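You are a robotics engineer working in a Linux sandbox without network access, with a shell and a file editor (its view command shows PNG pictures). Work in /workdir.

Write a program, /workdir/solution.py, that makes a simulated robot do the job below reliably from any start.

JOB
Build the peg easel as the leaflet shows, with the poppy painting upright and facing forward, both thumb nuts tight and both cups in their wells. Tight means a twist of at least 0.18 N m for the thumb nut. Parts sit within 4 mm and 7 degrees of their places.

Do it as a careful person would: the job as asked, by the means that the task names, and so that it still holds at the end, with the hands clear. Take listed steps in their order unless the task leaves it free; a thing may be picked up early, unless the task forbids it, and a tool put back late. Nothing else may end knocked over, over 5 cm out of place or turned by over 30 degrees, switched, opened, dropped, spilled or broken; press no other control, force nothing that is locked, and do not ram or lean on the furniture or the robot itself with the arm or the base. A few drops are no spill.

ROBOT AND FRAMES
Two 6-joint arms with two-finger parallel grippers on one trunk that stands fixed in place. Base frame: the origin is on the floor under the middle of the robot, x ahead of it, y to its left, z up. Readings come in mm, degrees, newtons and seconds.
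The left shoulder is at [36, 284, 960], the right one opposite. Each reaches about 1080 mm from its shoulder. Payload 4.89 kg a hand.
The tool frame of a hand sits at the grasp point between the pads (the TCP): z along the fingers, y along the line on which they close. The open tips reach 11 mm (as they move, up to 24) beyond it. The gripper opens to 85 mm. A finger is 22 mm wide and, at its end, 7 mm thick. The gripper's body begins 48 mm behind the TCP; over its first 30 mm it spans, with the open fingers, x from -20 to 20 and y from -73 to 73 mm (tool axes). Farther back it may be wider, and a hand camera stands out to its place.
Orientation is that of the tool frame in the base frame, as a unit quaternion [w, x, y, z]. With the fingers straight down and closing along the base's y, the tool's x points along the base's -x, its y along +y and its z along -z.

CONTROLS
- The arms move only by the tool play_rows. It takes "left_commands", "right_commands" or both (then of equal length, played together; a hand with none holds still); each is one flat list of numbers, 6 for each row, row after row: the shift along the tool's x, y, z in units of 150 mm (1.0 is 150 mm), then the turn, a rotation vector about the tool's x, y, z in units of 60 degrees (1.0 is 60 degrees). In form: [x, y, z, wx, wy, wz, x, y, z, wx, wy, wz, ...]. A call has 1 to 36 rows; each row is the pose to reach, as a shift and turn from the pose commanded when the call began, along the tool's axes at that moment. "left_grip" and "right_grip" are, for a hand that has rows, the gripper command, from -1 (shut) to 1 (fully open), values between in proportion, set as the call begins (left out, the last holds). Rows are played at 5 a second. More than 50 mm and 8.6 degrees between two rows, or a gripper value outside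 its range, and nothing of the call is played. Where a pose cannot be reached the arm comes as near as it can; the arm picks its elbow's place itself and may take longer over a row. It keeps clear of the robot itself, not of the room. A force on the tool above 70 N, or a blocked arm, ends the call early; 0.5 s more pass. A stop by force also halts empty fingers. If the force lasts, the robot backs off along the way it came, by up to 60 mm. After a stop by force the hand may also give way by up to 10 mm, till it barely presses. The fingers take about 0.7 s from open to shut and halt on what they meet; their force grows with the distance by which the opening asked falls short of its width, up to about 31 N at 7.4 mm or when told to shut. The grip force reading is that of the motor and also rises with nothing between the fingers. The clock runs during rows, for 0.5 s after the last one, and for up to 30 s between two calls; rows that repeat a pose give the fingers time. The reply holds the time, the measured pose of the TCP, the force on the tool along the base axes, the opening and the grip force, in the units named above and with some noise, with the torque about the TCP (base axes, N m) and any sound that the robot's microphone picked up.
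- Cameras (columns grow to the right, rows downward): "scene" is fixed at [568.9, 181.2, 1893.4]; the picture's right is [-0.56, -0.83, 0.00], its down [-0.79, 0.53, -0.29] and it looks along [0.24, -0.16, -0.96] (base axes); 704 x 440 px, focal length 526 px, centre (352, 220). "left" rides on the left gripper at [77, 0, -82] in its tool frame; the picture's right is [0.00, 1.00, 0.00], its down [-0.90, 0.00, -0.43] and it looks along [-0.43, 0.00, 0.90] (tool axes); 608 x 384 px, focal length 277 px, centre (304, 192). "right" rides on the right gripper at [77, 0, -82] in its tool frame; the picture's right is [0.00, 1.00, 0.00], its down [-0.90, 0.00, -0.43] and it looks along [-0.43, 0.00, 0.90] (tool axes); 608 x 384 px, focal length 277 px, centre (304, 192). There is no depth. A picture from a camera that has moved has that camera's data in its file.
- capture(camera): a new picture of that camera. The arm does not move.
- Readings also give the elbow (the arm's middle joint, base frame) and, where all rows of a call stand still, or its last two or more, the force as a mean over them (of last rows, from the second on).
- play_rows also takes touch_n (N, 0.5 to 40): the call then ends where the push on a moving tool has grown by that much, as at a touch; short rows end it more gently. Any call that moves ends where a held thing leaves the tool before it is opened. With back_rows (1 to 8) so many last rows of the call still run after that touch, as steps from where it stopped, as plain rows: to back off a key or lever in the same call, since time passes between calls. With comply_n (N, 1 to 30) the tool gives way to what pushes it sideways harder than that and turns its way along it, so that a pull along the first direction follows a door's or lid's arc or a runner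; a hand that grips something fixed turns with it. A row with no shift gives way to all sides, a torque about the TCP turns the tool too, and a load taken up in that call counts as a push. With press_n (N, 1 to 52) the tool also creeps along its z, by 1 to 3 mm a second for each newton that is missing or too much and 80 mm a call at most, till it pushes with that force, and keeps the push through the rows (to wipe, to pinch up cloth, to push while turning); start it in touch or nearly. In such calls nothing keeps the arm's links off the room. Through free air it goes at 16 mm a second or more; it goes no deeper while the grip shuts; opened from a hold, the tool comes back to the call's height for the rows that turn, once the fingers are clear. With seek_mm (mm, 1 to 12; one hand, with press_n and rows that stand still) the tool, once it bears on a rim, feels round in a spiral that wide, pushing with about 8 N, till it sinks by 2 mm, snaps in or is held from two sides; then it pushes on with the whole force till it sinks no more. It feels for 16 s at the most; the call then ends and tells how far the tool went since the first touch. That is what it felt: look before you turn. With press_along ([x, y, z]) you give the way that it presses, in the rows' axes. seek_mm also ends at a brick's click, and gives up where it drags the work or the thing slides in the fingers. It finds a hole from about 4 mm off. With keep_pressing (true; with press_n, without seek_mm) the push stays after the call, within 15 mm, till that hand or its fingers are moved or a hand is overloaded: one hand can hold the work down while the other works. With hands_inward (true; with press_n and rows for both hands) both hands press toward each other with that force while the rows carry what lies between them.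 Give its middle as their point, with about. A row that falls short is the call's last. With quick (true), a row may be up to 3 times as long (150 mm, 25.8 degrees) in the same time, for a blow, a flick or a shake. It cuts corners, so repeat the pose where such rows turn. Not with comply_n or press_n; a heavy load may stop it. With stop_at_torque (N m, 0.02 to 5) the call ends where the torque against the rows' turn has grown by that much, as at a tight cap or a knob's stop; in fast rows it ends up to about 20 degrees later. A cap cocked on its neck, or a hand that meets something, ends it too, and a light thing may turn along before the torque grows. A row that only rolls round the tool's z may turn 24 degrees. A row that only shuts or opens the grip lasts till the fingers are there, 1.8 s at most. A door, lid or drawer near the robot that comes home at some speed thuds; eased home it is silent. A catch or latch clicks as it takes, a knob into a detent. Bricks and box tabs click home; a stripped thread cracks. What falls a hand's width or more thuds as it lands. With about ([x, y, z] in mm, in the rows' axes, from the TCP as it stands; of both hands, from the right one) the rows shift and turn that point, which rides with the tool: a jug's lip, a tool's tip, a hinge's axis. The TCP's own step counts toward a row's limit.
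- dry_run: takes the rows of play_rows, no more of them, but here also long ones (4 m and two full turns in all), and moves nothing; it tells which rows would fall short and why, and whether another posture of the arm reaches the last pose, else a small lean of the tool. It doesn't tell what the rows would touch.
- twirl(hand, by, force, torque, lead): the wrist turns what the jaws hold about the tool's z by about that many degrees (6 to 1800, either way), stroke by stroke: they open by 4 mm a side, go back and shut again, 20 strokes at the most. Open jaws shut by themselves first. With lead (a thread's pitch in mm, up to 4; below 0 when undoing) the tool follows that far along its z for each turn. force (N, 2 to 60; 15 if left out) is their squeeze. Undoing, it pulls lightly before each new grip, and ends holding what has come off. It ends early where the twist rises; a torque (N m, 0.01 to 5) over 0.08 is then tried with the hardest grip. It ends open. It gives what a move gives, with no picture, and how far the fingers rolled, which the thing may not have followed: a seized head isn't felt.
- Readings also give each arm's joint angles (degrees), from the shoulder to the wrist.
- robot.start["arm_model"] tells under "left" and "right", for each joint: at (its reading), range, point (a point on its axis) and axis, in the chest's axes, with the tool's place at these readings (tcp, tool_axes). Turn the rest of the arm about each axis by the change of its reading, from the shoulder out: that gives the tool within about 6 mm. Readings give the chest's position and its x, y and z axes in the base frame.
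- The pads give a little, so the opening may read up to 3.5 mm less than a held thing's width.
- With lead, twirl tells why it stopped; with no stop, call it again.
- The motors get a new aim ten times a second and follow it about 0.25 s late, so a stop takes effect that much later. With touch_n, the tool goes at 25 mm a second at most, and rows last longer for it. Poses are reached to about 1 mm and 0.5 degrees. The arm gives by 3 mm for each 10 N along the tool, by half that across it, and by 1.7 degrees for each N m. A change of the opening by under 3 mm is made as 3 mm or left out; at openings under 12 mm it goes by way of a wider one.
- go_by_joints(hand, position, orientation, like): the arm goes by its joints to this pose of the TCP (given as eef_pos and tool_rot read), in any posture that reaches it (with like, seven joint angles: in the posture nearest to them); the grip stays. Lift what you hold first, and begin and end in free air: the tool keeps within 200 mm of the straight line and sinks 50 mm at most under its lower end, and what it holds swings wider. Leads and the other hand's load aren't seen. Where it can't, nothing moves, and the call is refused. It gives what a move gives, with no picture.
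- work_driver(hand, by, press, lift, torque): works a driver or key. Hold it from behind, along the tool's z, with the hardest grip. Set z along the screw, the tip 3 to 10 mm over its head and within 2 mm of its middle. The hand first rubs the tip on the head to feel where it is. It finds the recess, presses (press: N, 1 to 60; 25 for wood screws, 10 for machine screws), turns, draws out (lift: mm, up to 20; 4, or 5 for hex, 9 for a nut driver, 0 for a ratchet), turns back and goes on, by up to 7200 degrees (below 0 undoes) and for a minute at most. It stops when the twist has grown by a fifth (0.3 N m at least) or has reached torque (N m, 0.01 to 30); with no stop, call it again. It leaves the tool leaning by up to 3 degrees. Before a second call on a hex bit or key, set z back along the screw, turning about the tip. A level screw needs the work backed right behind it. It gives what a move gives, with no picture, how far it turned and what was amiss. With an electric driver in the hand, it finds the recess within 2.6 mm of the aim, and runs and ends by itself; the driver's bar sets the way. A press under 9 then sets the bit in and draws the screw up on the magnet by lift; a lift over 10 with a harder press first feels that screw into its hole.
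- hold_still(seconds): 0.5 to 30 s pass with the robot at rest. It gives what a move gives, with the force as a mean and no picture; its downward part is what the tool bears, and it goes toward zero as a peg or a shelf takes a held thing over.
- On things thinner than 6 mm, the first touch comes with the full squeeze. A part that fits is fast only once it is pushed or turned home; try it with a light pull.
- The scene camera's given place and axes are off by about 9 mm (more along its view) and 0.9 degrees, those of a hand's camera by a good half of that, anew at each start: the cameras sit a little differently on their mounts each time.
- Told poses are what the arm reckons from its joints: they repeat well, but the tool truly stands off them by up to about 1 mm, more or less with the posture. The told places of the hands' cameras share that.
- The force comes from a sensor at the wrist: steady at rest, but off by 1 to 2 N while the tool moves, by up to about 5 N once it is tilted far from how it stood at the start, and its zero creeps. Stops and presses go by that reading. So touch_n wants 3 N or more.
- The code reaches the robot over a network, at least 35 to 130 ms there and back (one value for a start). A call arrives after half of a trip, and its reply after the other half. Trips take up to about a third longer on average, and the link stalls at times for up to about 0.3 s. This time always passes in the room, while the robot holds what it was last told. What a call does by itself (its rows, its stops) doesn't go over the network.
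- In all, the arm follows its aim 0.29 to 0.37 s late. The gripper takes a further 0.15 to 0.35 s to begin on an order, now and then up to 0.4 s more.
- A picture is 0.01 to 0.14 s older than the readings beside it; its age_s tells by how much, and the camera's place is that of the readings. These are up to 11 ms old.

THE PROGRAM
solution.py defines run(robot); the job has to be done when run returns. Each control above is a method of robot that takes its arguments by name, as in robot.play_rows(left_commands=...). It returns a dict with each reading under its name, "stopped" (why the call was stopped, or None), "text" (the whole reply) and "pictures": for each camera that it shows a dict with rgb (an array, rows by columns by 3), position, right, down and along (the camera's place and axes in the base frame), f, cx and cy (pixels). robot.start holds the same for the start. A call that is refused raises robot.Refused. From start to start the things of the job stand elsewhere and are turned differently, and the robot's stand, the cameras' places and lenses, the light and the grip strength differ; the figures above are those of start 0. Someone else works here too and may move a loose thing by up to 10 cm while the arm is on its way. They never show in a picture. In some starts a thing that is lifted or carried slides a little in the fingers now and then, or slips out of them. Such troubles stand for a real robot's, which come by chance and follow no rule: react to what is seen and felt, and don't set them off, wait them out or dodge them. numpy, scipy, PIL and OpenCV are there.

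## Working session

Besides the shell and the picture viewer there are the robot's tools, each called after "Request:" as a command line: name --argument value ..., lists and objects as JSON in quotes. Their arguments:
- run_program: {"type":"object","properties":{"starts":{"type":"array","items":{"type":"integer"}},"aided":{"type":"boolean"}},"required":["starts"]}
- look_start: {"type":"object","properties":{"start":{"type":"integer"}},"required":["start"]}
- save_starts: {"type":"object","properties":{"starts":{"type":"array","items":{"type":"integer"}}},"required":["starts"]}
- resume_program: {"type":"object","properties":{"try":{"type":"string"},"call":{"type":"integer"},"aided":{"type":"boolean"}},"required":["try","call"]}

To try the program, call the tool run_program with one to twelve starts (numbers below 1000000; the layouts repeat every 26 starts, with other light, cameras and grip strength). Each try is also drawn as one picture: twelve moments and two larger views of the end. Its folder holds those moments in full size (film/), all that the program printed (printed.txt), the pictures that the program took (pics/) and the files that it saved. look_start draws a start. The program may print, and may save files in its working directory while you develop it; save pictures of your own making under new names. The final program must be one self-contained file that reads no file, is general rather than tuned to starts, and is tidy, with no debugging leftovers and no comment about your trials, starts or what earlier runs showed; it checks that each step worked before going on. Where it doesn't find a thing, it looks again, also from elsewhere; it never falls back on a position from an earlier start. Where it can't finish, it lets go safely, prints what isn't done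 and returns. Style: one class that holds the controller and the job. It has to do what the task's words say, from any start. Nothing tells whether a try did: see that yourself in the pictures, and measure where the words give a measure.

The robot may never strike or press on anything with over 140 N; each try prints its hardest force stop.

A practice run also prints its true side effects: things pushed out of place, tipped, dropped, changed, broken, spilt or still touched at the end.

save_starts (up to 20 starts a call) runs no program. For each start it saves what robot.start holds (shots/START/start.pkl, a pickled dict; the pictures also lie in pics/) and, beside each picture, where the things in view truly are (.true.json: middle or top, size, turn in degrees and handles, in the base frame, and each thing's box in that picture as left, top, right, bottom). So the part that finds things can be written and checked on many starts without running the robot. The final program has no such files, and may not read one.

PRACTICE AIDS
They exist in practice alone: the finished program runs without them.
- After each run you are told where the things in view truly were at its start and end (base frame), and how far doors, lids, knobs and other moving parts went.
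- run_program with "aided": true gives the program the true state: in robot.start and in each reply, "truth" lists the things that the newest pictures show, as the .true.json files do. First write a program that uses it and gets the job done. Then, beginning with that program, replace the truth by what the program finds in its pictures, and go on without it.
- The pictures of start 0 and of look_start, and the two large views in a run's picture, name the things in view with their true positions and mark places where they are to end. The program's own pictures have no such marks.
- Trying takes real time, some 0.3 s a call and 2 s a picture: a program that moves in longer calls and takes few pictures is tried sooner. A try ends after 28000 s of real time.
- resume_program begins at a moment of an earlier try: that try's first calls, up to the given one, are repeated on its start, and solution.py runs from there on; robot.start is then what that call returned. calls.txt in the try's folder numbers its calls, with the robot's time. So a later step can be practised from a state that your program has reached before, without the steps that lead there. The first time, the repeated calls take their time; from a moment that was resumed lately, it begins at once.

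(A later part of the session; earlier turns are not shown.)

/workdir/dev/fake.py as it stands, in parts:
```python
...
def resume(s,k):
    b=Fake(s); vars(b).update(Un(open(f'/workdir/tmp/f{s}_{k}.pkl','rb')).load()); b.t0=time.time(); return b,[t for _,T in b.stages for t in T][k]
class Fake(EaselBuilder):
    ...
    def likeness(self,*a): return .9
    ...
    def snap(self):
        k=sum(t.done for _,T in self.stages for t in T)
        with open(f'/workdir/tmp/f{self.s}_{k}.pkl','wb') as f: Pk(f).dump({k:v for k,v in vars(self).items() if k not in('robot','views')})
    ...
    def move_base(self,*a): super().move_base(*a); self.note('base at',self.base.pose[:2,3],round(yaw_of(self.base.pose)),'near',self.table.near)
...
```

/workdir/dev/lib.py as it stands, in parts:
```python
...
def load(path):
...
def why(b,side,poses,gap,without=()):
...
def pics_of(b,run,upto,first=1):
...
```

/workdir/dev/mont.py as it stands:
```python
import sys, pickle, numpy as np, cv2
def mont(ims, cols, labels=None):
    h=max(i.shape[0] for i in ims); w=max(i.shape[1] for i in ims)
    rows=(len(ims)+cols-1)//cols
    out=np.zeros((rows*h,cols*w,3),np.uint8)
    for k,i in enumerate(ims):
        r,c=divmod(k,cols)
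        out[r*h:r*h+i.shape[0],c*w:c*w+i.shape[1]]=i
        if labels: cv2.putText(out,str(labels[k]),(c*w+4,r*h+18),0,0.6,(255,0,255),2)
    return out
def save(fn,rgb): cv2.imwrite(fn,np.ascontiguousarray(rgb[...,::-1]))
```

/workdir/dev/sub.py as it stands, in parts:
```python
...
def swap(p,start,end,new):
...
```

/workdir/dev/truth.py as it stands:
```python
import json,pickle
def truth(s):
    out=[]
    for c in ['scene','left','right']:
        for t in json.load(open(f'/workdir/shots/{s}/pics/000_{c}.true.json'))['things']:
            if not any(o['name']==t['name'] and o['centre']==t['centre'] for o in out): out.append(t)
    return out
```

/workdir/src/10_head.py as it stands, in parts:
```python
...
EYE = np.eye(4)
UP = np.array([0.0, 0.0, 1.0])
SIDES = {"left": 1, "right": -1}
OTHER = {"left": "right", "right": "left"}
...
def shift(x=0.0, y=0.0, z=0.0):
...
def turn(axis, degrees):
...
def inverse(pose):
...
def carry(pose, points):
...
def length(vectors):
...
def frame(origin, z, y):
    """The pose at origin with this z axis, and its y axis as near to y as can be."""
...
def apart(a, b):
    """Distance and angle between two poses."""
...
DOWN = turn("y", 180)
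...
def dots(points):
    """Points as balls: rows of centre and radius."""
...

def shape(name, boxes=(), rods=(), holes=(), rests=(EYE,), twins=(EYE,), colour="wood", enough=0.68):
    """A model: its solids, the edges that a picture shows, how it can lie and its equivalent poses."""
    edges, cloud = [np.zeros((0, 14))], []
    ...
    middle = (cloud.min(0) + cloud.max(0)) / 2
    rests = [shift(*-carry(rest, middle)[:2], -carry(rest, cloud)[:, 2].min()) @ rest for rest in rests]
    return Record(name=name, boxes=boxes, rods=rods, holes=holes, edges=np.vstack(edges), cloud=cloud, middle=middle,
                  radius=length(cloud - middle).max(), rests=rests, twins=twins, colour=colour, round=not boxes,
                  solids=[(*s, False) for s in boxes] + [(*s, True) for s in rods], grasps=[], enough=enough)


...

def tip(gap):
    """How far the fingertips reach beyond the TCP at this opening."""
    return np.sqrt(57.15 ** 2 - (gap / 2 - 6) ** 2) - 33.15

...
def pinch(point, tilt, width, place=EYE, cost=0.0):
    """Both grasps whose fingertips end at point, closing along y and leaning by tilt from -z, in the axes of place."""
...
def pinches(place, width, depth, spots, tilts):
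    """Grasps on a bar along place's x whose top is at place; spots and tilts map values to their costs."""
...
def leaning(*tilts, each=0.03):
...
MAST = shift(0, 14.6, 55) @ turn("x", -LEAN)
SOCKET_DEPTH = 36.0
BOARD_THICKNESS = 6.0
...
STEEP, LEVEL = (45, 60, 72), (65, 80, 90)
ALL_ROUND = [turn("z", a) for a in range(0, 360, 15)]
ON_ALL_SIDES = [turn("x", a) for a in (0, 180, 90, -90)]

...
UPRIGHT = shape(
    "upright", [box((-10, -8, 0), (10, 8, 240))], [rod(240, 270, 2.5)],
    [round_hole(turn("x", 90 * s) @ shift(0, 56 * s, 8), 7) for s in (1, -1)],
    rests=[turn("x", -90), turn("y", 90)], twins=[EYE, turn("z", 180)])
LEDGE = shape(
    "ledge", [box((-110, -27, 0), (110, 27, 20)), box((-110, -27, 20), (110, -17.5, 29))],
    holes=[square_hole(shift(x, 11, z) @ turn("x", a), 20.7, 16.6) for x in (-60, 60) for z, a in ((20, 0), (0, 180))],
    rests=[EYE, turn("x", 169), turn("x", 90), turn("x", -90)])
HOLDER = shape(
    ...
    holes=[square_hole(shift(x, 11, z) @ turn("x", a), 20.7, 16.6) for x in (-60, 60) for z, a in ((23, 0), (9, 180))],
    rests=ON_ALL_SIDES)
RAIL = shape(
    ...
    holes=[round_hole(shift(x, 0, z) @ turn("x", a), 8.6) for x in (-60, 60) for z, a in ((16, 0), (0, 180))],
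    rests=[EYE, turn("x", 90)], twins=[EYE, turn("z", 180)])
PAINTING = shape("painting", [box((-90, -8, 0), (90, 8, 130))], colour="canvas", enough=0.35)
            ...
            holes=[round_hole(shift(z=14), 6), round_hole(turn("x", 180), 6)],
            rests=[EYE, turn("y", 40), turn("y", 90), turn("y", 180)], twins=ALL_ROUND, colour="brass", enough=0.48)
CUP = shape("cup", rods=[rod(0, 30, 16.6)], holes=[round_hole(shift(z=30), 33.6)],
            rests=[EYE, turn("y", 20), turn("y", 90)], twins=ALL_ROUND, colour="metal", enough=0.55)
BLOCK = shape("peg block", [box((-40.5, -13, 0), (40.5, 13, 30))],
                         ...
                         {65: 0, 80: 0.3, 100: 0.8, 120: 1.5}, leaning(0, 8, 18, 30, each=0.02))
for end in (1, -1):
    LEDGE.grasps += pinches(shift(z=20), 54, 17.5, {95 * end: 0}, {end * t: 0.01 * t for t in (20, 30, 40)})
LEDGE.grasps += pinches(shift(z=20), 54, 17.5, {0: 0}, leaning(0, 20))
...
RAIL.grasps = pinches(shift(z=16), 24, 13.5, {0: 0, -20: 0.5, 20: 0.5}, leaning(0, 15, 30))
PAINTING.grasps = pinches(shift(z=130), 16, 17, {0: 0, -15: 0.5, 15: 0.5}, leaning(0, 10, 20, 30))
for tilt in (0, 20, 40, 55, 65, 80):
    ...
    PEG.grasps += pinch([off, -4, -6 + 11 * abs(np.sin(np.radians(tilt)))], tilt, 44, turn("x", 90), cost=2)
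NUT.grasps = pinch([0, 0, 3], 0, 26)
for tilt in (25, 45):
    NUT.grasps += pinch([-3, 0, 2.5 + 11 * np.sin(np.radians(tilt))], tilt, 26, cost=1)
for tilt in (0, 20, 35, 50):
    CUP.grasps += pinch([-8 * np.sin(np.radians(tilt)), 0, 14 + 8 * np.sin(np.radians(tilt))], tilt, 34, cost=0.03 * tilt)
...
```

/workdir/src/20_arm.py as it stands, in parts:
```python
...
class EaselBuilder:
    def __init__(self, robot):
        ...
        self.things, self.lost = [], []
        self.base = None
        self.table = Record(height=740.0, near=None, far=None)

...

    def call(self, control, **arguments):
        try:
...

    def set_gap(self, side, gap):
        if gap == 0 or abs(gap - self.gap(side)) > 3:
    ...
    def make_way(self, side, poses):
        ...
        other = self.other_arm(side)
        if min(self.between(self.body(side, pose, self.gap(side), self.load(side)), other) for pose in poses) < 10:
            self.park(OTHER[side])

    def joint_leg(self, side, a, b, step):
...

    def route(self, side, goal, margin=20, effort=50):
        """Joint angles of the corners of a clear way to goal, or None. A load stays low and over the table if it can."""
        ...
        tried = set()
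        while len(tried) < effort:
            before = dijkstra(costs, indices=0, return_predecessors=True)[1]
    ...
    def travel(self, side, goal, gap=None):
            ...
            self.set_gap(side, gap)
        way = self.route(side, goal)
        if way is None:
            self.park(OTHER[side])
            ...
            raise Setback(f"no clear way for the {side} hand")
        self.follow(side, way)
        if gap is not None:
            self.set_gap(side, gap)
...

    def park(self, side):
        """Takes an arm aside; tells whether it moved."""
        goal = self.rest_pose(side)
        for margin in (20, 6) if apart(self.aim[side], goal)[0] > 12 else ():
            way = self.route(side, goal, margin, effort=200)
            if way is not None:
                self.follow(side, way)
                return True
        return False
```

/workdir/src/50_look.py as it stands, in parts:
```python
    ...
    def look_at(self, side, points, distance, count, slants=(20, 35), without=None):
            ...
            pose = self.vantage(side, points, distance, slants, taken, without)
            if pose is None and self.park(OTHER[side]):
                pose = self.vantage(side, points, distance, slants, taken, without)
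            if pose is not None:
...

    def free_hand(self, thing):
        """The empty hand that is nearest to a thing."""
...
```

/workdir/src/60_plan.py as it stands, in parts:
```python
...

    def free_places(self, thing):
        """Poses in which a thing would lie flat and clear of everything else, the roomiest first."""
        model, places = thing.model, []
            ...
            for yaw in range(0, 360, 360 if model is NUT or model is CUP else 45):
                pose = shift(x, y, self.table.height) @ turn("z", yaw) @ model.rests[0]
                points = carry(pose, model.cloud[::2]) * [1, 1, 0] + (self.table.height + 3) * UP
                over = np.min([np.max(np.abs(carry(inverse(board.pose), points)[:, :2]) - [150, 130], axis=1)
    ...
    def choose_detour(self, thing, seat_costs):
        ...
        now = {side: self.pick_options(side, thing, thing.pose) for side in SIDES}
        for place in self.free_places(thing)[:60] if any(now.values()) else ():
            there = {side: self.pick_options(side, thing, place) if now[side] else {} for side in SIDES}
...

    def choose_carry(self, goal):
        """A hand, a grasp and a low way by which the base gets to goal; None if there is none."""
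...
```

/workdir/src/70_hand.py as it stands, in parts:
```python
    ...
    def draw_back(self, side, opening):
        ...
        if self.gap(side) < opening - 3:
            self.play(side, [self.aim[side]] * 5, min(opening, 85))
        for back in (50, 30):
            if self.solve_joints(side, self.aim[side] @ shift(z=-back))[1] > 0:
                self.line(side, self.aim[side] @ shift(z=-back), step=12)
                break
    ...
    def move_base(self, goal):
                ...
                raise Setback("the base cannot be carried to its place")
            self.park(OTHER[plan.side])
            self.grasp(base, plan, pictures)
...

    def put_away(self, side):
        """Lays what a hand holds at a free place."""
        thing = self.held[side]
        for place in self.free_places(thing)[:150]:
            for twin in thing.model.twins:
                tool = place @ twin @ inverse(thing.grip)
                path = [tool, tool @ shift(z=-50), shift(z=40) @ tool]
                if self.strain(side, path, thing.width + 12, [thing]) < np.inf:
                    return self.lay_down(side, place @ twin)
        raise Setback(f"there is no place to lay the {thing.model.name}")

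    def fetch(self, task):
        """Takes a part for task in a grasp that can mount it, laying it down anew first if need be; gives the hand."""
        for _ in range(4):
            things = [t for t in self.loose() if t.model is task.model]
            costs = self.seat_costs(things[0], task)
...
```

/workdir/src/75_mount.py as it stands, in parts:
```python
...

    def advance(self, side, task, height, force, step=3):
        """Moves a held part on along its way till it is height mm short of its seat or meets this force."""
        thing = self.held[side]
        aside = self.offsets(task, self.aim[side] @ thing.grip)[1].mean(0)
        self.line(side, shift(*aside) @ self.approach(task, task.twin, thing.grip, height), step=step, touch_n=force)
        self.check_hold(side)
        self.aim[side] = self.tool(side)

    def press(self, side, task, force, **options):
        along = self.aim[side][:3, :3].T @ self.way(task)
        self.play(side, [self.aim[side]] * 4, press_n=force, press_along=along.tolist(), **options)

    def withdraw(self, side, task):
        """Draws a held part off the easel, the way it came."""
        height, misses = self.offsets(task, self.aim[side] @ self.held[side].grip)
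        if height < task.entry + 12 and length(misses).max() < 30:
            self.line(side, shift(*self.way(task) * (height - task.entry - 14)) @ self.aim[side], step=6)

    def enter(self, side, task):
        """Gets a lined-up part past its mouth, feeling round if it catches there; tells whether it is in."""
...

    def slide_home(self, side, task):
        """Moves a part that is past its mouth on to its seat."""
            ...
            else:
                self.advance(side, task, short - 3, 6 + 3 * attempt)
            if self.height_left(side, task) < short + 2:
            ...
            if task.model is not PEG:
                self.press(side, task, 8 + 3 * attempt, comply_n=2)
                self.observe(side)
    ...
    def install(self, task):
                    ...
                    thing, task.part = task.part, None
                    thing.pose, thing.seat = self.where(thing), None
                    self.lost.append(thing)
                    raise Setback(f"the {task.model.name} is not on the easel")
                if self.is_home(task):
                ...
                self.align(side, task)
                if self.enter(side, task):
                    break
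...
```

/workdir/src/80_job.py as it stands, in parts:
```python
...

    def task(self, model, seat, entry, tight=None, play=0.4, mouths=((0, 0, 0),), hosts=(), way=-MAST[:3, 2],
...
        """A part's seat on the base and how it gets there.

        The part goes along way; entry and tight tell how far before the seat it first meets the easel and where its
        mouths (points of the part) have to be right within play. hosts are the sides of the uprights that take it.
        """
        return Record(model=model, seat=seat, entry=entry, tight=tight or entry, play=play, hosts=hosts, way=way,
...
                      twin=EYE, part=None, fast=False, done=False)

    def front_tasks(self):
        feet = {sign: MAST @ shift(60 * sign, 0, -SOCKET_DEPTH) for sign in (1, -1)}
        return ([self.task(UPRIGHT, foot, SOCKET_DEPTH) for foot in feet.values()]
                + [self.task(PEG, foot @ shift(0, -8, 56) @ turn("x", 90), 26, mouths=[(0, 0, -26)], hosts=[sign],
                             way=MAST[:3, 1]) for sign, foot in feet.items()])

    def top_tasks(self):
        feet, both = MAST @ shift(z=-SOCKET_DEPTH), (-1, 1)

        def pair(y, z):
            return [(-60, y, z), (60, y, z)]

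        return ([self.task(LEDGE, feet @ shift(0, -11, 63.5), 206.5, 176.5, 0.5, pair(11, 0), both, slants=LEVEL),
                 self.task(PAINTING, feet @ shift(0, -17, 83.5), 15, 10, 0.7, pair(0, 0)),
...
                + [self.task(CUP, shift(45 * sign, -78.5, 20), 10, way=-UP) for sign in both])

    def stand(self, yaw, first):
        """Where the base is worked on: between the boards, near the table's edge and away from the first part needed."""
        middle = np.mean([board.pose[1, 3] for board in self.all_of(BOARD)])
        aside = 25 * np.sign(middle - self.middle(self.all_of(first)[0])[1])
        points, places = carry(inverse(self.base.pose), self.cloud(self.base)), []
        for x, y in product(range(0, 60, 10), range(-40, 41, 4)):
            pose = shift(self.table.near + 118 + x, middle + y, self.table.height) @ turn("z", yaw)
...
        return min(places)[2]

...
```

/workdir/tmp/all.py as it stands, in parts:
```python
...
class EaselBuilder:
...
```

```bash
cd /workdir; python3 - <<'E'
import sys; sys.path.insert(0,'dev'); from sub import *
sub('20_arm.py','def route(self, side, goal, margin=20, effort=50):','def route(self, side, goal, margin=6):')
sub('20_arm.py','while len(tried) < effort:','while len(tried) < 300:')
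swap('20_arm.py','''        way = self.route(side, goal)
        if way is None:''','        self.follow(side, way)\n        if gap','''        for margin, aside in ((20, False), (20, not self.held[OTHER[side]]), (6, False), (6, True)):
            if aside:
                self.park(OTHER[side])
            way = self.route(side, goal, margin)
            if way is not None:
                break
        else:
            raise Setback(f"no clear way for the {side} hand")
''')
sub('20_arm.py','way = self.route(side, goal, margin, effort=200)','way = self.route(side, goal, margin)')
# resting poses
sub('10_head.py','''    rests = [shift(*-carry(rest, middle)[:2], -carry(rest, cloud)[:, 2].min()) @ rest for rest in rests]
''','''    rests = [resting(rest, cloud, middle) for rest in rests]
''')
sub('10_head.py','def shape(name','''def resting(attitude, cloud, middle):
    """The pose in this attitude that has middle over the origin and the lowest point of cloud at height 0."""
    return shift(*-carry(attitude, middle)[:2], -carry(attitude, cloud)[:, 2].min()) @ attitude


def shape(name''')
sub('60_plan.py','def free_places(self, thing):','def free_places(self, thing, rest):')
sub('60_plan.py','Poses in which a thing would lie flat and clear of everything else, the roomiest first.','Poses in which a thing would rest clear of everything else, the nearest and roomiest first.')
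sub('60_plan.py','@ model.rests[0]\n','@ rest\n')
sub('60_plan.py','self.free_places(thing)[:60]','self.free_places(thing, thing.model.rests[0])[:80]')
swap('70_hand.py','    def put_away(self','    def fetch(self','''    def put_away(self, side):
        """Lays what a hand holds at a free place: as it lies best, or else as it hangs."""
        thing = self.held[side]
        model = thing.model
        for rest in (model.rests[0], resting(DOWN @ thing.grip, model.cloud, model.middle)):
            for place, twin in product(self.free_places(thing, rest)[:100], model.twins[::3] if model.round else model.twins):
                tool = place @ twin @ inverse(thing.grip)
                path = [tool, tool @ shift(z=-50), shift(z=40) @ tool]
                if tool[2, 2] < -0.5 and self.strain(side, path, thing.width + 12, [thing]) < np.inf:
                    return self.lay_down(side, place @ twin)
        raise Setback(f"there is no place to lay the {model.name}")

''')
swap('75_mount.py','    def advance(self','    def withdraw(self','''    def advance(self, side, task, height, force, step=3):
        """Moves a held part on along its way till it is height mm short of its seat or meets this force."""
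        thing, free = self.held[side], self.force(side)
        aside = self.offsets(task, self.aim[side] @ thing.grip)[1].mean(0)
        goal = shift(*aside) @ self.approach(task, task.twin, thing.grip, height)
        if not self.line(side, goal, step=step, touch_n=force):
            self.ease(side, free)
        self.check_hold(side)

    def press(self, side, task, force, **options):
        along, free = self.aim[side][:3, :3].T @ self.way(task), self.force(side)
        self.play(side, [self.aim[side]] * 4, press_n=force, press_along=along.tolist(), **options)
        self.ease(side, free)
        self.check_hold(side)

''')
sub('20_arm.py','    def set_gap(self','''    def ease(self, side, free):
        """Takes the push off a tool that has given way under it; free is the force that it read without a push."""
        tool = self.tool(side)
        push = (self.force(side) - free) @ tool[:3, :3]
        self.aim[side] = tool
        if length(push) > 4:
            self.aim[side] = tool @ shift(*-push * COMPLIANCE)
            self.play(side, [tool] * 2)
            self.aim[side] = self.tool(side)

    def set_gap(self''')
sub('20_arm.py','    def call(self, control','''    def force(self, side):
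        return np.array(self.reading[side + "_force"], float)

    def call(self, control''')
sub('10_head.py','''

def tip(gap)''','''COMPLIANCE = np.array([0.15, 0.15, 0.3])


def tip(gap)''')
swap('75_mount.py','    def enter(self','    def slide_home','''    def enter(self, side, task, feel):
        """Gets a lined-up part past its mouth, pressing it on or feeling round if it catches; tells whether it is in."""
        inside = task.tight - 3.5
        self.advance(side, task, inside - 3, 5, step=1.5)
        self.observe(side)
        if self.height_left(side, task) > inside and task.model is not PEG:
            self.press(side, task, 8, **({"seek_mm": 3} if feel else {}))
            self.observe(side)
        return self.height_left(side, task) < inside

''')
sub('75_mount.py','if self.enter(side, task):','if self.enter(side, task, feel=attempt > 0):')
sub('75_mount.py','self.advance(side, task, short - 3, 6 + 3 * attempt)','self.advance(side, task, short - 3, 6 + 5 * attempt)')
sub('75_mount.py','self.press(side, task, 8 + 3 * attempt, comply_n=2)','self.press(side, task, 9 + 4 * attempt, comply_n=2)')
sub('70_hand.py','''            self.play(side, [self.aim[side]] * 5, min(opening, 85))
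''','''            self.play(side, [self.aim[side]] * 5, min(opening, 85))
        if apart(self.tool(side), self.aim[side])[0] > 1.5:
            self.aim[side] = self.tool(side)
''')
swap('80_job.py','    def task(self',None,'''    def task(self, model, seat, entry, tight=None, play=0.4, mouths=((0, 0, 0),), hosts=(), way=-MAST[:3, 2],
             slants=STEEP):
        """A part's seat on the base and how it gets there.

        The part goes along way; entry and tight tell how far before the seat it first meets the easel and where its
        mouths (points of the part) have to be right within play. hosts are the sides of the uprights that take it.
        """
        return Record(model=model, seat=seat, entry=entry, tight=tight or entry, play=play, hosts=hosts, way=way,
                      mouths=np.array(mouths, float), slants=slants, depths=(2, 16) if slants is LEVEL else (2,),
                      yaw=-90 if model is UPRIGHT or model is PEG else 90, twin=EYE, part=None, fast=False, done=False)

    def leaflet(self):
        """The tasks in the order of the leaflet."""
        feet, both = MAST @ shift(z=-SOCKET_DEPTH), (-1, 1)

        def pair(y, z):
            return [(-60, y, z), (60, y, z)]

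        return ([self.task(UPRIGHT, feet @ shift(-60 * sign), SOCKET_DEPTH) for sign in both]
                + [self.task(PEG, feet @ shift(-60 * sign, -8, 56) @ turn("x", 90), 26, mouths=[(0, 0, -26)],
                             hosts=[-sign], way=MAST[:3, 1]) for sign in both]
                + [self.task(LEDGE, feet @ shift(0, -11, 63.5), 206.5, 176.5, 0.5, pair(11, 0), both, slants=LEVEL),
                   self.task(PAINTING, feet @ shift(0, -17, 83.5), 15, 10, 0.7, pair(0, 0)),
                   self.task(HOLDER, feet @ shift(0, -11, 204.5), 65.5, 26.5, 0.6, pair(11, 9), both, slants=LEVEL),
                   self.task(RAIL, feet @ shift(z=240), 30, 30, 0.6, pair(0, 0), both, slants=LEVEL)]
                + [self.task(NUT, feet @ shift(60 * sign, 0, 256), 14, hosts=[sign], slants=LEVEL) for sign in both]
                + [self.task(CUP, shift(45 * sign, -78.5, 20), 10, way=-UP) for sign in both])

    def stand(self, task):
        """Where the base is worked on: between the boards, near the table's edge and away from the next long part."""
        middle = np.mean([board.pose[1, 3] for board in self.all_of(BOARD)])
        aside = 25 * np.sign(middle - self.middle(self.all_of(UPRIGHT if task.yaw < 0 else LEDGE)[0])[1])
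        points, places = carry(inverse(self.base.pose), self.cloud(self.base)), []
        for x, y in product(range(0, 60, 10), range(-40, 41, 4)):
            pose = shift(self.table.near + 118 + x, middle + y, self.table.height) @ turn("z", task.yaw)
            room = self.room_among(dots(carry(pose, points)), self.family(self.base), 10)
            places.append((2 * x + abs(y - aside) - 20 * room, len(places), pose))
        return min(places)[2]

    def let_go(self, task, keep):
        """Frees the hands, unless keep lets one hold on to its part."""
        for side in SIDES:
            thing, self.aim[side] = self.held[side], self.tool(side)
            if not thing:
                continue
            if thing is self.base:
                flat = frame(np.r_[thing.pose[:2, 3], self.table.height], UP, thing.pose[:3, 1] * [1, 1, 0])
                if self.still_holds(side):
                    self.set_down(side, flat)
                else:
                    self.draw_back(side, thing.width + 12)
                thing.pose = flat
            elif self.still_holds(side):
                self.withdraw(side, task)
                if not keep:
                    self.put_away(side)
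            else:
                height, misses = self.offsets(task, thing.pose)
                if height < task.entry + 30 and length(misses).max() < 8:
                    self.release(side, task, 0.0)
                else:
                    self.lose(thing)
                self.draw_back(side, thing.width + 12)

    def recover(self, task, keep):
        """After a setback: frees the hands and looks where things are."""
        self.let_go(task, keep)
        self.inspect(self.base, self.free_hand(self.base))
        while self.lost:
            self.find_again(self.lost[-1])
            self.lost.pop()

    def review(self):
        """Looks the easel over, and takes up again the tasks whose parts are no longer in place."""
        tasks = [task for task in self.tasks if task.done]
        if not tasks:
            return
        points = self.cloud(self.base)[::6]
        pictures = [picture for side in SIDES for picture in self.look_at(side, points, 340, 1, (35, 50))]
        self.fit_easel(pictures)
        for task in tasks:
            thing = task.part
            shown = max([self.in_sight(p, carry(self.where(thing), thing.model.cloud), thing).mean() for p in pictures] + [0])
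            if shown > 0.5 and self.likeness(pictures, thing) < 0.6 * thing.model.enough:
                task.done = bool(self.examine(task)) and self.is_home(task)

    def do(self, task):
        """Sets the base right for a task and mounts its part, unless an earlier task turns out to need doing again."""
        if self.site is None or apart(self.base.pose, self.site)[0] > 35 or task.yaw != self.yaw:
            self.set_base(task)
        if self.next_task() is task:
            self.install(task)
            task.done = True

    def set_base(self, task):
        self.let_go(task, keep=False)
        self.move_base(self.stand(task))
        self.site, self.yaw = self.base.pose, task.yaw
        self.review()

    def next_task(self):
        """The first task that is open, unless other kinds of parts have been built over its place."""
        tasks = self.tasks[[task.done for task in self.tasks].index(False):] if self.undone() else []
        return tasks[0] if tasks and all(t.model is tasks[0].model for t in tasks if t.done) else None

    def undone(self):
        return [task.model.name for task in self.tasks if not task.done]

    def persist(self, step, task):
        """Does a step, and does it again after each setback."""
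        for attempt in range(8):
            try:
                if attempt:
                    self.recover(task, keep=attempt % 2)
                return step(task)
            except Setback as setback:
                print(f"Setback: {setback}.")
        raise Setback("too many setbacks")

    def build(self):
        self.take_stock()
        for _ in range(2 * len(self.tasks)):
            task = self.next_task()
            if task is None:
                break
            self.persist(self.do, task)
            if not self.undone():
                self.persist(lambda _: self.review(), task)

    def run(self):
        for step in (self.build, lambda: self.let_go(self.next_task(), keep=False), *(lambda s=s: self.park(s) for s in SIDES)):
            try:
                step()
            except Setback as setback:
                print(f"Cannot go on: {setback}.")
        print("Not done: " + ", ".join(self.undone()) if self.undone() else "The easel is built.")


def run(robot):
    EaselBuilder(robot).run()
''')
sub('10_head.py','''        self.base = None
''','''        self.base = self.site = self.yaw = None
        self.tasks = self.leaflet()
''')
sub('75_mount.py','''                    thing.pose, thing.seat = self.where(thing), None
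                    self.lost.append(thing)
''','''                    self.lose(thing)
''')
sub('50_look.py','    def free_hand(self','''    def lose(self, thing):
        """Books a thing as fallen to the table, to be looked for."""
        thing.pose, thing.seat = shift(*self.middle(thing)[:2], self.table.height) @ thing.model.rests[0], None
        self.lost.append(thing)

    def free_hand(self''')
s=open('dev/fake.py').read()
s=s.replace("sum(t.done for _,T in self.stages for t in T)","sum(t.done for t in self.tasks)").replace("[t for _,T in b.stages for t in T][k]","b.tasks[k]").replace("r<-0.5","r<-1")
open('dev/fake.py','w').write(s)
E
export OMP_NUM_THREADS=1 OPENBLAS_NUM_THREADS=1; (python3 dev/fake.py 0 1 2 3 4 5 6 > tmp/fa.txt 2>&1 &) ; sleep 3; timeout 560 python3 dev/fake.py 7 8 9 10 11 12 > tmp/fb.txt 2>&1; cut -c1-200 tmp/fa.txt tmp/fb.txt
```

```text
start 0
Traceback (most recent call last):
  File "/workdir/dev/fake.py", line 110, in <module>
    b=Fake(s); b.verbose=len(S)==1; print('start',s); b.run()
                                                      ~~~~~^^
  File "/workdir/tmp/all.py", line 1913, in run
    step()
    ~~~~^^
  File "/workdir/tmp/all.py", line 1902, in build
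    for _ in range(2 * len(self.tasks)):
                           ^^^^^^^^^^
AttributeError: 'Fake' object has no attribute 'tasks'. Did you mean: 'task'?
start 7
Traceback (most recent call last):
  File "/workdir/dev/fake.py", line 110, in <module>
    b=Fake(s); b.verbose=len(S)==1; print('start',s); b.run()
                                                      ~~~~~^^
  File "/workdir/tmp/all.py", line 1913, in run
    step()
    ~~~~^^
  File "/workdir/tmp/all.py", line 1902, in build
    for _ in range(2 * len(self.tasks)):
                           ^^^^^^^^^^
AttributeError: 'Fake' object has no attribute 'tasks'. Did you mean: 'task'?Traceback (most recent call last):
  File "<stdin>", line 239, in <module>
  File "/workdir/dev/sub.py", line 2, in sub
    p='/workdir/src/'+p; s=open(p).read(); assert a in s,(p,a); open(p,'w').write(s.replace(a,b) if n==0 else s.replace(a,b,n))
                                                  ^^^^^^
AssertionError: ('/workdir/src/10_head.py', '        self.base = None\n')
```

```bash
cd /workdir; python3 - <<'E'
import sys; sys.path.insert(0,'dev'); from sub import *
sub('20_arm.py','''        self.base = None
''','''        self.base = self.site = self.yaw = None
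        self.tasks = self.leaflet()
''')
sub('75_mount.py','''                    thing.pose, thing.seat = self.where(thing), None
                    self.lost.append(thing)
''','''                    self.lose(thing)
''')
sub('50_look.py','    def free_hand(self','''    def lose(self, thing):
        """Books a thing as fallen to the table, to be looked for."""
        thing.pose, thing.seat = shift(*self.middle(thing)[:2], self.table.height) @ thing.model.rests[0], None
        self.lost.append(thing)

    def free_hand(self''')
s=open('dev/fake.py').read()
s=s.replace("sum(t.done for _,T in self.stages for t in T)","sum(t.done for t in self.tasks)").replace("[t for _,T in b.stages for t in T][k]","b.tasks[k]").replace("r<-0.5","r<-1")
open('dev/fake.py','w').write(s)
E
cat > dev/fakeall.sh <<'E'
#!/bin/bash
cd /workdir; export OMP_NUM_THREADS=1 OPENBLAS_NUM_THREADS=1
printf '%s\n' "$@" | xargs -P 2 -I{} sh -c 'python3 dev/fake.py {} > tmp/fake_{}.txt 2>&1'
for s in "$@"; do awk '/^  calls/{f=1} f||/^(start|Setback|Cannot|Not done|Traceback|[A-Za-z]*Error)/' tmp/fake_$s.txt | cut -c1-190; done
E
chmod +x dev/fakeall.sh; dev/fakeall.sh 1 2 3 4 5 6 7 8 9 10
```

```text
start 1
  calls 679 pics 206 rows 3912 92s 
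     grasp left peg 5.4 open 58 z [ 0.34  0.94 -0.  ] DETOUR 3 
     grasp left peg 6.3 open 58 z [-0.34  0.94 -0.  ] DETOUR 3
start 2
Setback: no clear way for the right hand.
Setback: no clear way for the right hand.
Setback: no clear way for the right hand.
Setback: no clear way for the right hand.
Setback: no clear way for the right hand.
Setback: no clear way for the right hand.
Setback: no clear way for the right hand.
Setback: no clear way for the right hand.
Cannot go on: too many setbacks.
Not done: peg, peg, ledge, painting, holder, rail, nut, nut, cup, cup
  calls 243 pics 69 rows 1523 84s 
     !RECOVER 
     !RECOVER 
     !RECOVER 
     !RECOVER 
     !RECOVER 
     !RECOVER 
     !RECOVER
start 3
  calls 616 pics 194 rows 3474 75s
start 4
Setback: no clear way for the left hand.
Setback: no clear way for the left hand.
Setback: no clear way for the left hand.
Setback: no clear way for the left hand.
Setback: no clear way for the left hand.
Setback: no clear way for the left hand.
Setback: no clear way for the left hand.
Setback: no clear way for the left hand.
Cannot go on: too many setbacks.
Not done: ledge, painting, holder, rail, nut, nut, cup, cup
  calls 316 pics 107 rows 1689 69s 
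     !RECOVER 
     !RECOVER 
     !RECOVER 
     !RECOVER 
     !RECOVER 
     !RECOVER 
     !RECOVER
start 5
Setback: no clear way for the right hand.
Setback: no clear way for the right hand.
Setback: no clear way for the right hand.
Setback: no clear way for the right hand.
Setback: no clear way for the right hand.
Setback: no clear way for the right hand.
Setback: no clear way for the right hand.
Setback: no clear way for the right hand.
Cannot go on: too many setbacks.
Not done: peg, ledge, painting, holder, rail, nut, nut, cup, cup
  calls 289 pics 85 rows 1737 103s 
     !RECOVER 
     !RECOVER 
     !RECOVER 
     !RECOVER 
     !RECOVER 
     !RECOVER 
     !RECOVER
start 6
Setback: no grasp can take the nut.
Setback: no grasp can take the nut.
Setback: no grasp can take the nut.
Setback: no grasp can take the nut.
Setback: no grasp can take the nut.
Setback: no grasp can take the nut.
Setback: no grasp can take the nut.
Setback: no grasp can take the nut.
Cannot go on: too many setbacks.
Not done: nut, cup, cup
  calls 598 pics 181 rows 3600 85s 
     !RECOVER 
     !RECOVER 
     !RECOVER 
     !RECOVER 
     !RECOVER 
     !RECOVER 
     !RECOVER
start 7
  calls 617 pics 187 rows 3524 74s
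start 8
  calls 650 pics 193 rows 3832 82s 
     grasp left nut 4.3 open 40 z [-0.71  0.   -0.71] DETOUR 3
start 9
  calls 632 pics 193 rows 3656 81s 
     grasp left peg 5.6 open 58 z [ 0.34  0.94 -0.  ] DETOUR 3
start 10
  calls 661 pics 199 rows 3765 74s 
     grasp left nut 4.2 open 40 z [-0.42  0.   -0.91] DETOUR 3 
     grasp left nut 3.3 open 40 z [-0.42  0.   -0.91] DETOUR 3
```

```bash
cd /workdir; for s in 2 4 5 6; do grep -B6 -m1 Setback tmp/fake_$s.txt | cut -c1-170; done; export OMP_NUM_THREADS=1 OPENBLAS_NUM_THREADS=1; cat > tmp/e.py <<'E'
import sys; sys.argv=['x']; __name__='x'
exec(open('/workdir/dev/fake.py').read())
import traceback
for s,k in ((2,2),(4,4),(5,3)):
    b,task=resume(s,k); b.verbose=False
    orig=b.travel
    def travel(side,goal,gap=None):
        try: orig(side,goal,gap)
        except Setback:
            o=b.other_arm(side); print(s,side,sys._getframe(1).f_code.co_name,b.gap(side),gap)
            for p in (b.aim[side],goal): print('  ',p[:3,3],p[:3,2],*b.solve_joints(side,p),b.free_room(side,p,o),why(b,side,[p,p],b.gap(side)))
            raise
    b.travel=travel
    try: b.install(task)
    except Setback as e: print(e)
E
python3 tmp/e.py
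```

```text
  [26 2s] base at [ 728. -154.] -90 near 610
  [30 4s] grasp left upright 2.0 open 34 z [ 0.    0.95 -0.31]  2
  [63 5s] done upright calls 37 pics 13 rows 209 held 51 off 0 [['0.8@186'], ['0.8@191', '1.0@191'], ['0.0@197']]
  [70 8s] grasp left upright 1.9 open 34 z [ 0.    0.95 -0.31]  2
  [113 13s] done upright calls 50 pics 13 rows 333 held 50 off 0 [['0.8@232'], ['0.8@239', '1.0@239'], ['0.0@246']]
  [121 19s] grasp right peg 6.0 open 23 z [-0.82  0.   -0.57]  3
Setback: no clear way for the right hand.
  [146 22s] grasp left peg 2.2 open 26 z [ 0.  0. -1.]  2
  [165 23s] done peg calls 59 pics 23 rows 301 held 59 off 0 [['1.0@189'], ['1.0@191', '1.0@191'], ['0.2@193']]
  [175 28s] grasp left peg 6.0 open 30 z [-0.91  0.   -0.42]  3
  [212 33s] grasp right peg 2.2 open 26 z [ 0.  0. -1.]  2
  [234 34s] done peg calls 69 pics 23 rows 364 held 70 off 0 [['0.9@180'], ['1.0@191', '1.0@191'], ['0.2@195']]
  [241 36s] grasp left base 6.2 open 62 z [-0.5   0.   -0.87]  2
Setback: no clear way for the left hand.
  [64 5s] done upright calls 39 pics 13 rows 229 held 51 off 0 [['0.8@186'], ['0.8@191', '1.0@191'], ['0.0@197']]
  [70 6s] grasp left upright 1.8 open 34 z [ 0.    0.95 -0.31]  2
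  [105 11s] done upright calls 41 pics 13 rows 236 held 50 off 0 [['0.8@232'], ['0.8@239', '1.0@239'], ['0.0@245']]
  [113 17s] grasp left peg 3.0 open 30 z [ 0.  0. -1.]  3
  [157 22s] done peg calls 52 pics 16 rows 321 held 91 off 0 [['0.9@188'], ['1.0@239', '1.0@191'], ['0.2@241']]
  [167 28s] grasp right peg 5.4 open 23 z [-0.82  0.   -0.57]  3
Setback: no clear way for the right hand.
  [349 49s] grasp right holder 1.2 open 68 z [ 0.  0. -1.]  2
  [385 51s] done holder calls 42 pics 13 rows 261 held 56 off 0 [['0.9@224'], ['0.3@222', '0.8@222'], ['0.3@224']]
  [389 53s] grasp left rail 1.6 open 38 z [ 0.  0. -1.]  2
  [426 55s] done rail calls 41 pics 13 rows 245 held 53 off 0 [['0.8@220'], ['1.0@222', '1.0@222'], ['1.0@222']]
  [433 57s] grasp left nut 1.9 open 40 z [ 0.  0. -1.]  3
  [466 58s] done nut calls 40 pics 14 rows 186 held 46 off 0 [['1.0@192'], ['1.0@191', '1.0@191'], ['0.7@192']]
Setback: no grasp can take the nut.Traceback (most recent call last):
  File "/workdir/tmp/e.py", line 14, in <module>
    try: b.install(task)
         ~~~~~~~~~^^^^^^
  File "<string>", line 87, in install
  File "<string>", line 91, in snap
_pickle.PicklingError: Can't pickle <function travel at 0x7f9193893c40>: import of module 'x' failed
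```

```bash
cd /workdir; export OMP_NUM_THREADS=1 OPENBLAS_NUM_THREADS=1; sed -i 's/    b.travel=travel/    b.travel=travel; b.snap=lambda:0/; s/    try: b.install(task)/    try: b.do(task)/; s/((2,2),(4,4),(5,3))/((2,2),(5,3))/' tmp/e.py; python3 tmp/e.py; cat >> tmp/e.py <<'E'
E
sed 's/((2,2),(5,3))/((4,3),)/; s/    try: b.do(task)/    try: b.do(task); b.do(b.next_task())/' tmp/e.py > tmp/e2.py; python3 tmp/e2.py
```

```text
4 left grasp 62.0 62
   [759.21  30.22 907.69] [ 0.27  0.28 -0.92] [  25.92   45.74   65.    118.18  111.61 -159.38] 124.71782970949391 21.826663264769564 (np.float64(23.5), 'upright', 1, array([ 84.,   7., -98.]), np.float64(23.0))
   [699.5  -37.31 825.73] [-0.    0.5  -0.87] [ 33.18  62.12  41.66  86.24 114.74 127.06] 50.30357245152982 -22.099719226722236 (np.float64(17.7), 'peg', 0, array([ -0., -54., -34.]), np.float64(17.0))
no clear way for the left handTraceback (most recent call last):
  File "/workdir/tmp/e.py", line 5, in <module>
    b,task=resume(s,k); b.verbose=False
           ~~~~~~^^^^^
  File "<string>", line 27, in resume
EOFError: Ran out of input
```

```bash
cd /workdir; export OMP_NUM_THREADS=1 OPENBLAS_NUM_THREADS=1; python3 - <<'E'
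import sys; sys.path.insert(0,'dev'); from sub import *
swap('20_arm.py','    def park(self',None,'''    def park(self, side):
        """Takes an arm aside; tells whether it is there."""
        goal = self.rest_pose(side)
        if apart(self.aim[side], goal)[0] < 12:
            return True
        for margin in (20, 6):
            way = self.route(side, goal, margin)
            if way is not None:
                self.follow(side, way)
                return True
        return False

    def park_other(self, side):
        """Takes the other arm aside, and this one first if it is in the way."""
        if not self.park(OTHER[side]) and not (self.park(side) and self.park(OTHER[side])):
            raise Setback("the arms block each other")
''')
sub('20_arm.py','''            if aside:
                self.park(OTHER[side])''','''            if aside:
                self.park_other(side)''')
sub('20_arm.py','''for pose in poses) < 10:
            self.park(OTHER[side])''','''for pose in poses) < 10:
            if not self.park(OTHER[side]):
                raise Setback("the arms block each other")''')
sub('50_look.py','''            self.park(OTHER[side])
            for view''','''            self.park_other(side)
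            for view''')
sub('50_look.py','''            if pose is None and self.park(OTHER[side]):
''','''            if pose is None:
                self.park_other(side)
''')
sub('70_hand.py','self.park(OTHER[plan.side])','self.park_other(plan.side)')
E
python3 dev/fake.py 2 | grep -B3 -m1 Setback; python3 tmp/e.py
```

```text
(no output)
```

```bash
cd /workdir; export OMP_NUM_THREADS=1 OPENBLAS_NUM_THREADS=1; python3 - <<'E'
import sys; sys.path.insert(0,'dev'); from sub import *
swap('60_plan.py','    def free_places(self','    def choose_carry','''    def free_places(self, thing, rest):
        """Poses in which a thing would rest clear of everything else, the nearest and roomiest first."""
        model, places, boards = thing.model, [], self.all_of(BOARD)
        window = (self.table.near + 50, -495), (self.table.near + 300, 500)
        for (x, y), yaw in product(np.dstack(self.grid(window, 45)).reshape(-1, 2),
                                   range(0, 360, 360 if model.round and abs(rest[2, 2]) > 0.99 else 45)):
            pose = shift(x, y, self.table.height) @ turn("z", yaw) @ rest
            points = carry(pose, model.cloud[::2])
            over = np.min([np.max(np.abs(carry(inverse(b.pose), points)[:, :2]) - [150, 130], axis=1) for b in boards], 0)
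            if points[:, 0].min() > self.table.near + 25 and (over.min() > 6 or over.max() < -12):
                lift = BOARD_THICKNESS * (over.max() < 0)
                room = self.room_among(dots(points + lift * UP), [thing] + boards, 40)
                if room > 12:
                    remote = abs(x - self.table.near - 110) + 0.6 * abs(y - thing.pose[1, 3])
                    places.append((remote / 10 - room, len(places), shift(z=lift) @ pose))
        return [place[2] for place in sorted(places)]

    def choose_detour(self, thing, seat_costs):
        """A way to take a thing and a place to lay it that lead on to a grasp that can mount it; None if there is none."""
        model = thing.model
        now = {side: self.pick_options(side, thing, thing.pose) for side in SIDES}
        useful = {(side, k) for side in SIDES for k, cost in enumerate(seat_costs[side]) if cost < np.inf}
        stops = [Record(place=place, options=None) for rest in model.lays for place in self.free_places(thing, rest)[:40]]
        for _ in range(3 * any(now.values())):
            further = set()
            for stop in stops:
                stop.options = stop.options or {side: self.pick_options(side, thing, stop.place) for side in SIDES}
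                grasps = {(side, k) for side in SIDES for k in stop.options[side]}
                if grasps & useful:
                    further |= grasps
                    shared = [(now[side][k][0] + stop.options[side][k][0], side, k) for side, k in grasps if k in now[side]]
                    if shared:
                        cost, side, k = min(shared)
                        return Record(cost=cost, side=side, grasp=model.grasps[k], pose=now[side][k][1],
                                      opening=now[side][k][2], place=stop.options[side][k][1])
            useful |= further
        return None

''')
sub('70_hand.py','for _ in range(4):\n            things','for _ in range(6):\n            things')
sub('10_head.py','rests=(EYE,), twins=(EYE,)','rests=(EYE,), lays=(), twins=(EYE,)')
sub('10_head.py','''how it can lie and its equivalent poses."""''','''how it may be found lying (best first), how else
    it can be laid and its equivalent poses."""''')
sub('10_head.py','''    rests = [resting(rest, cloud, middle) for rest in rests]
''','''    rests, lays = ([resting(attitude, cloud, middle) for attitude in group] for group in (rests, [rests[0], *lays]))
''')
sub('10_head.py','rests=rests, twins=twins, colour=colour, round=not boxes,\n                  solids','rests=rests, lays=lays, twins=twins, colour=colour,\n                  round=not boxes, solids')
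sub('10_head.py','[(*s, True) for s in rods], grasps=[], enough=enough)','[(*s, True) for s in rods], grasps=[],\n                  enough=enough)')
sub('10_head.py','ON_ALL_SIDES = [turn("x", a) for a in (0, 180, 90, -90)]','ON_END = [turn("y", 90), turn("y", -90)]')
sub('10_head.py','rests=ON_ALL_SIDES)','rests=[turn("x", a) for a in (0, 180, 90, -90)], lays=ON_END)')
sub('10_head.py','turn("x", 90), turn("x", -90)])','turn("x", 90), turn("x", -90)], lays=ON_END)')
sub('10_head.py','rests=[EYE, turn("x", 90)], twins=[EYE, turn("z", 180)])','''rests=[EYE, turn("x", 90)], lays=ON_END[:1],
    twins=[top @ turn("z", a) for top in (EYE, shift(z=16) @ turn("x", 180)) for a in (0, 180)])''' if 0 else 'rests=[EYE, turn("x", 90)], lays=ON_END, twins=[EYE, turn("z", 180)])')
sub('10_head.py','rests=[turn("x", -90), turn("y", 90)], twins','rests=[turn("x", -90), turn("y", 90)], lays=[turn("y", 90)], twins')
sub('10_head.py','turn("y", 90), turn("y", 180)], twins=ALL_ROUND, colour="brass", enough=0.48)','turn("y", 90), turn("y", 180)], lays=[turn("y", 90)], twins=ALL_ROUND,\n            colour="brass", enough=0.48)')
sub('10_head.py','turn("y", 20), turn("y", 90)], twins=ALL_ROUND, colour="metal", enough=0.55)','turn("y", 20), turn("y", 90)], lays=[turn("y", 90)], twins=ALL_ROUND, colour="metal",\n            enough=0.55)')
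sub('10_head.py','for end in (1, -1):\n    LEDGE','''UPRIGHT.grasps += pinches(frame([10, 0, 0], [1, 0, 0], [0, -1, 0]), 16, 16, {80: 2, 110: 2.5}, leaning(0, 20, 40, each=0.02))
for end in (1, -1):
    LEDGE''')
sub('10_head.py','PAINTING.grasps =','''for bar, (y, z, roll, width, depth) in (
        [(LEDGE, s) for s in ((0, 20, 0, 54, 17), (0, 0, 180, 54, 16), (-27, 14.5, 90, 29, 20), (27, 10, -90, 20, 20))]
        + [(HOLDER, s) for s in ((0, 23, 0, 54, 20), (0, 0, 180, 54, 20), (-27, 11.5, 90, 23, 20), (27, 11.5, -90, 23, 20))]
        + [(RAIL, s) for s in ((0, 16, 0, 24, 13.5), (-12, 8, 90, 16, 20))]):
    for end in (1, -1):
        bar.grasps += pinches(shift(0, y, z) @ turn("x", roll), width, depth, {end * (bar.cloud[:, 0].max() - 25): 4},
                              {end * 45: 0})
PAINTING.grasps =''')
swap('10_head.py','NUT.grasps = ','for tilt in (0, 20, 35, 50)','''PEG.grasps += pinch([-3, 0, 8], 130, 16, cost=3)
NUT.grasps = pinch([0, 0, 3], 0, 26) + pinch([-8, 0, 9], 90, 26, cost=2) + pinch([0, 0, 11.5], 180, 26, cost=2)
for tilt, point in ((25, [-3, 0, 7.2]), (45, [-3, 0, 10.3]), (55, [-3, 0, 11.5]), (135, [-3, 0, 4])):
    NUT.grasps += pinch(point, tilt, 26, cost=1)
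''')
E
cat > dev/drops.py <<'E'
import sys; A=sys.argv[1:]; sys.argv=['x']; __name__='x'
exec(open('/workdir/dev/fake.py').read())
# drops.py start task rest count : the part of that task lies anywhere near, in that rest
s,k,r,n=map(int,A); rng=np.random.default_rng(s+k+r)
for i in range(n):
    b,task=resume(s,k); b.verbose=False; b.snap=lambda:0; b.notes=[]; b.n=0
    ts=[t for t in b.loose() if t.model is task.model]; t=ts[0]
    for o in ts[1:]: b.things=[x for x in b.things if x is not o]
    P=b.free_places(t,t.model.rests[r]); t.pose=P[rng.integers(len(P))]; t.pose=shift(*t.pose[:3,3])@turn('z',rng.uniform(-8,8))@shift(*-t.pose[:3,3])@t.pose
    d=f'{t.model.name} rest {r} at {b.middle(t).round()} z {t.pose[:3,2].round(1)} x {t.pose[:3,0].round(1)}'
    try: b.install(task); res='ok'
    except Setback as e: res='FAIL '+str(e)
    print(d,res,'detours',sum('DETOUR' in x for x in b.notes),f'{time.time()-b.t0:.0f}s',[x[:60] for x in b.notes if x[0]=='!'][:2],flush=True)
E
dev/fakeall.sh 0 6; (timeout 400 python3 dev/drops.py 0 8 2 5;timeout 200 python3 dev/drops.py 0 8 3 3) > tmp/d1.txt 2>&1 & (timeout 150 python3 dev/drops.py 0 0 1 4;  timeout 250 python3 dev/drops.py 0 6 1 4 ) 2>&1; cat tmp/d1.txt
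```

```text
start 0
  calls 633 pics 193 rows 3572 78s 
     grasp left nut 3.7 open 40 z [-0.42  0.   -0.91] DETOUR 3
start 6
  calls 628 pics 193 rows 3623 78s 
     grasp left nut 9.0 open 40 z [-0.82  0.   -0.57] DETOUR 3
upright rest 1 at [891. 433. 750.] z [-1.  -0.1  0. ] x [-0. -0. -1.] ok detours 0 3s []
upright rest 1 at [854. 485. 750.] z [0.8 0.6 0. ] x [ 0.  0. -1.] ok detours 1 9s []
upright rest 1 at [ 890. -443.  750.] z [-1.   0.1  0. ] x [-0.  0. -1.] FAIL no grasp can take the upright detours 0 1s []
upright rest 1 at [ 935. -453.  750.] z [ 1. -0.  0.] x [ 0. -0. -1.] FAIL no grasp can take the upright detours 0 1s []
holder rest 1 at [890. 495. 752.] z [ 0.  0. -1.] x [-0.1  1.   0. ] ok detours 1 13s []
holder rest 1 at [800. 495. 752.] z [ 0.  0. -1.] x [-0.1  1.   0. ] ok detours 1 11s []
holder rest 1 at [845. 495. 752.] z [-0. -0. -1.] x [ 0.7 -0.7  0. ] ok detours 1 10s []
holder rest 1 at [ 845. -315.  758.] z [-0.  0. -1.] x [-1.  -0.1  0. ] ok detours 1 16s []
nut rest 2 at [ 935. -225.  758.] z [-0.8 -0.6  0. ] x [-0. -0. -1.] ok detours 1 7s []
nut rest 2 at [ 889. -450.  752.] z [-0.1  1.   0. ] x [-0.  0. -1.] ok detours 1 7s []
nut rest 2 at [935.  45. 752.] z [ 0. -1.  0.] x [ 0. -0. -1.] ok detours 1 9s []
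nut rest 2 at [801. 270. 758.] z [0.1 1.  0. ] x [ 0.  0. -1.] ok detours 1 7s []
nut rest 2 at [934. 270. 758.] z [-0.1  1.   0. ] x [-0.  0. -1.] ok detours 1 6s []
```

```bash
cd /workdir; export OMP_NUM_THREADS=1 OPENBLAS_NUM_THREADS=1; cat tmp/d1.txt | tail -3; cat > tmp/e.py <<'E'
exec(open('/workdir/dev/lib.py').read())
b,_=load('runs/016_start0/c0055_stock.pkl'); P=pics_of(b,'016_start0',30); print([p.n for p in P])
P=P[:12]
for t in b.things: print(t.model.name,b.middle(t),round(b.likeness(P,t),2),t.model.enough)
allt=b.things; window=((600,-560),(1060,600))
for m in (CUP,NUT,PEG,BLOCK):
    b.things=[t for t in allt if t.model is not m and t.model is not RACK]; t0=time.time()
    print(m.name,[(round(l,2),b.middle(t).round().tolist()) for l,t in b.search(m,P,window,m.rests if m is CUP else m.rests[:1],7)][:8],time.time()-t0)
E
python3 tmp/e.py
```

```text
nut rest 2 at [801. 270. 758.] z [0.1 1.  0. ] x [ 0.  0. -1.] ok detours 1 7s []
nut rest 2 at [934. 270. 758.] z [-0.1  1.   0. ] x [-0.  0. -1.] ok detours 1 6s []
nut rest 3 at [710. 450. 747.] z [ 0. -0. -1.] x [-1.  0. -0.] ok detours 2 29s ["!HIT left -1.5 547.2 (np.float64(-9.1), 'table', 0, array([1"]
[4, 6, 9, 11, 14, 16, 20, 23, 25, 28]
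base [813.25 -13.58 769.82] 0.93 0.68
parts board [ 859.9  -290.85  747.98] 0.87 0.58
parts board [860.31 245.29 748.13] 0.82 0.58
ledge [ 861.67 -201.63  760.32] 0.87 0.68
holder [ 904.73 -292.48  756.9 ] 0.9 0.68
painting [ 857.51 -385.85  810.45] 0.91 0.35
upright [863.35 205.06 754.37] 0.82 0.68
upright [863.28 149.36 754.33] 0.85 0.68
rail [900.13 265.2  754.28] 0.91 0.68
cup [702.73 283.84 759.14] 0.79 0.55
cup [ 699.1  -347.21  758.8 ] 0.66 0.55
nut [881.59 383.07 747.68] 0.83 0.48
nut [946.92 404.2  746.49] 0.81 0.48
peg [819.63 415.42 748.22] 0.73 0.5
peg [776.42 379.02 763.06] 0.74 0.5
peg block [940.13 335.12 761.29] 0.78 0.68
rack [ 857.48 -385.67  755.45] 0.5 0.68
cup [(np.float64(0.82), [702.0, 284.0, 760.0]), (np.float64(0.82), [702.0, 284.0, 760.0]), (np.float64(0.64), [699.0, -347.0, 759.0]), (np.float64(0.57), [697.0, -347.0, 760.0]), (np.float64(0.42), [689.0, -346.0, 764.0]), (np.float64(0.41), [693.0, -344.0, 760.0]), (np.float64(0.31), [693.0, 281.0, 764.0]), (np.float64(0.3), [1062.0, 516.0, 760.0])] 3.4087769985198975
nut [(np.float64(0.84), [882.0, 383.0, 748.0]), (np.float64(0.82), [947.0, 405.0, 747.0]), (np.float64(0.79), [881.0, 383.0, 748.0]), (np.float64(0.68), [881.0, 384.0, 749.0]), (np.float64(0.67), [885.0, 385.0, 750.0])] 1.6554217338562012
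peg [(np.float64(0.74), [776.0, 379.0, 762.0]), (np.float64(0.74), [820.0, 416.0, 748.0]), (np.float64(0.74), [820.0, 416.0, 748.0]), (np.float64(0.74), [820.0, 416.0, 748.0]), (np.float64(0.61), [773.0, 382.0, 763.0]), (np.float64(0.61), [776.0, 378.0, 788.0]), (np.float64(0.54), [819.0, 416.0, 753.0]), (np.float64(0.46), [777.0, 375.0, 782.0])] 1.6209208965301514
peg block [(np.float64(0.79), [940.0, 335.0, 761.0]), (np.float64(0.79), [940.0, 335.0, 761.0]), (np.float64(0.4), [898.0, 356.0, 759.0]), (np.float64(0.4), [898.0, 356.0, 759.0]), (np.float64(0.37), [955.0, 335.0, 761.0])] 0.9821414947509766
```

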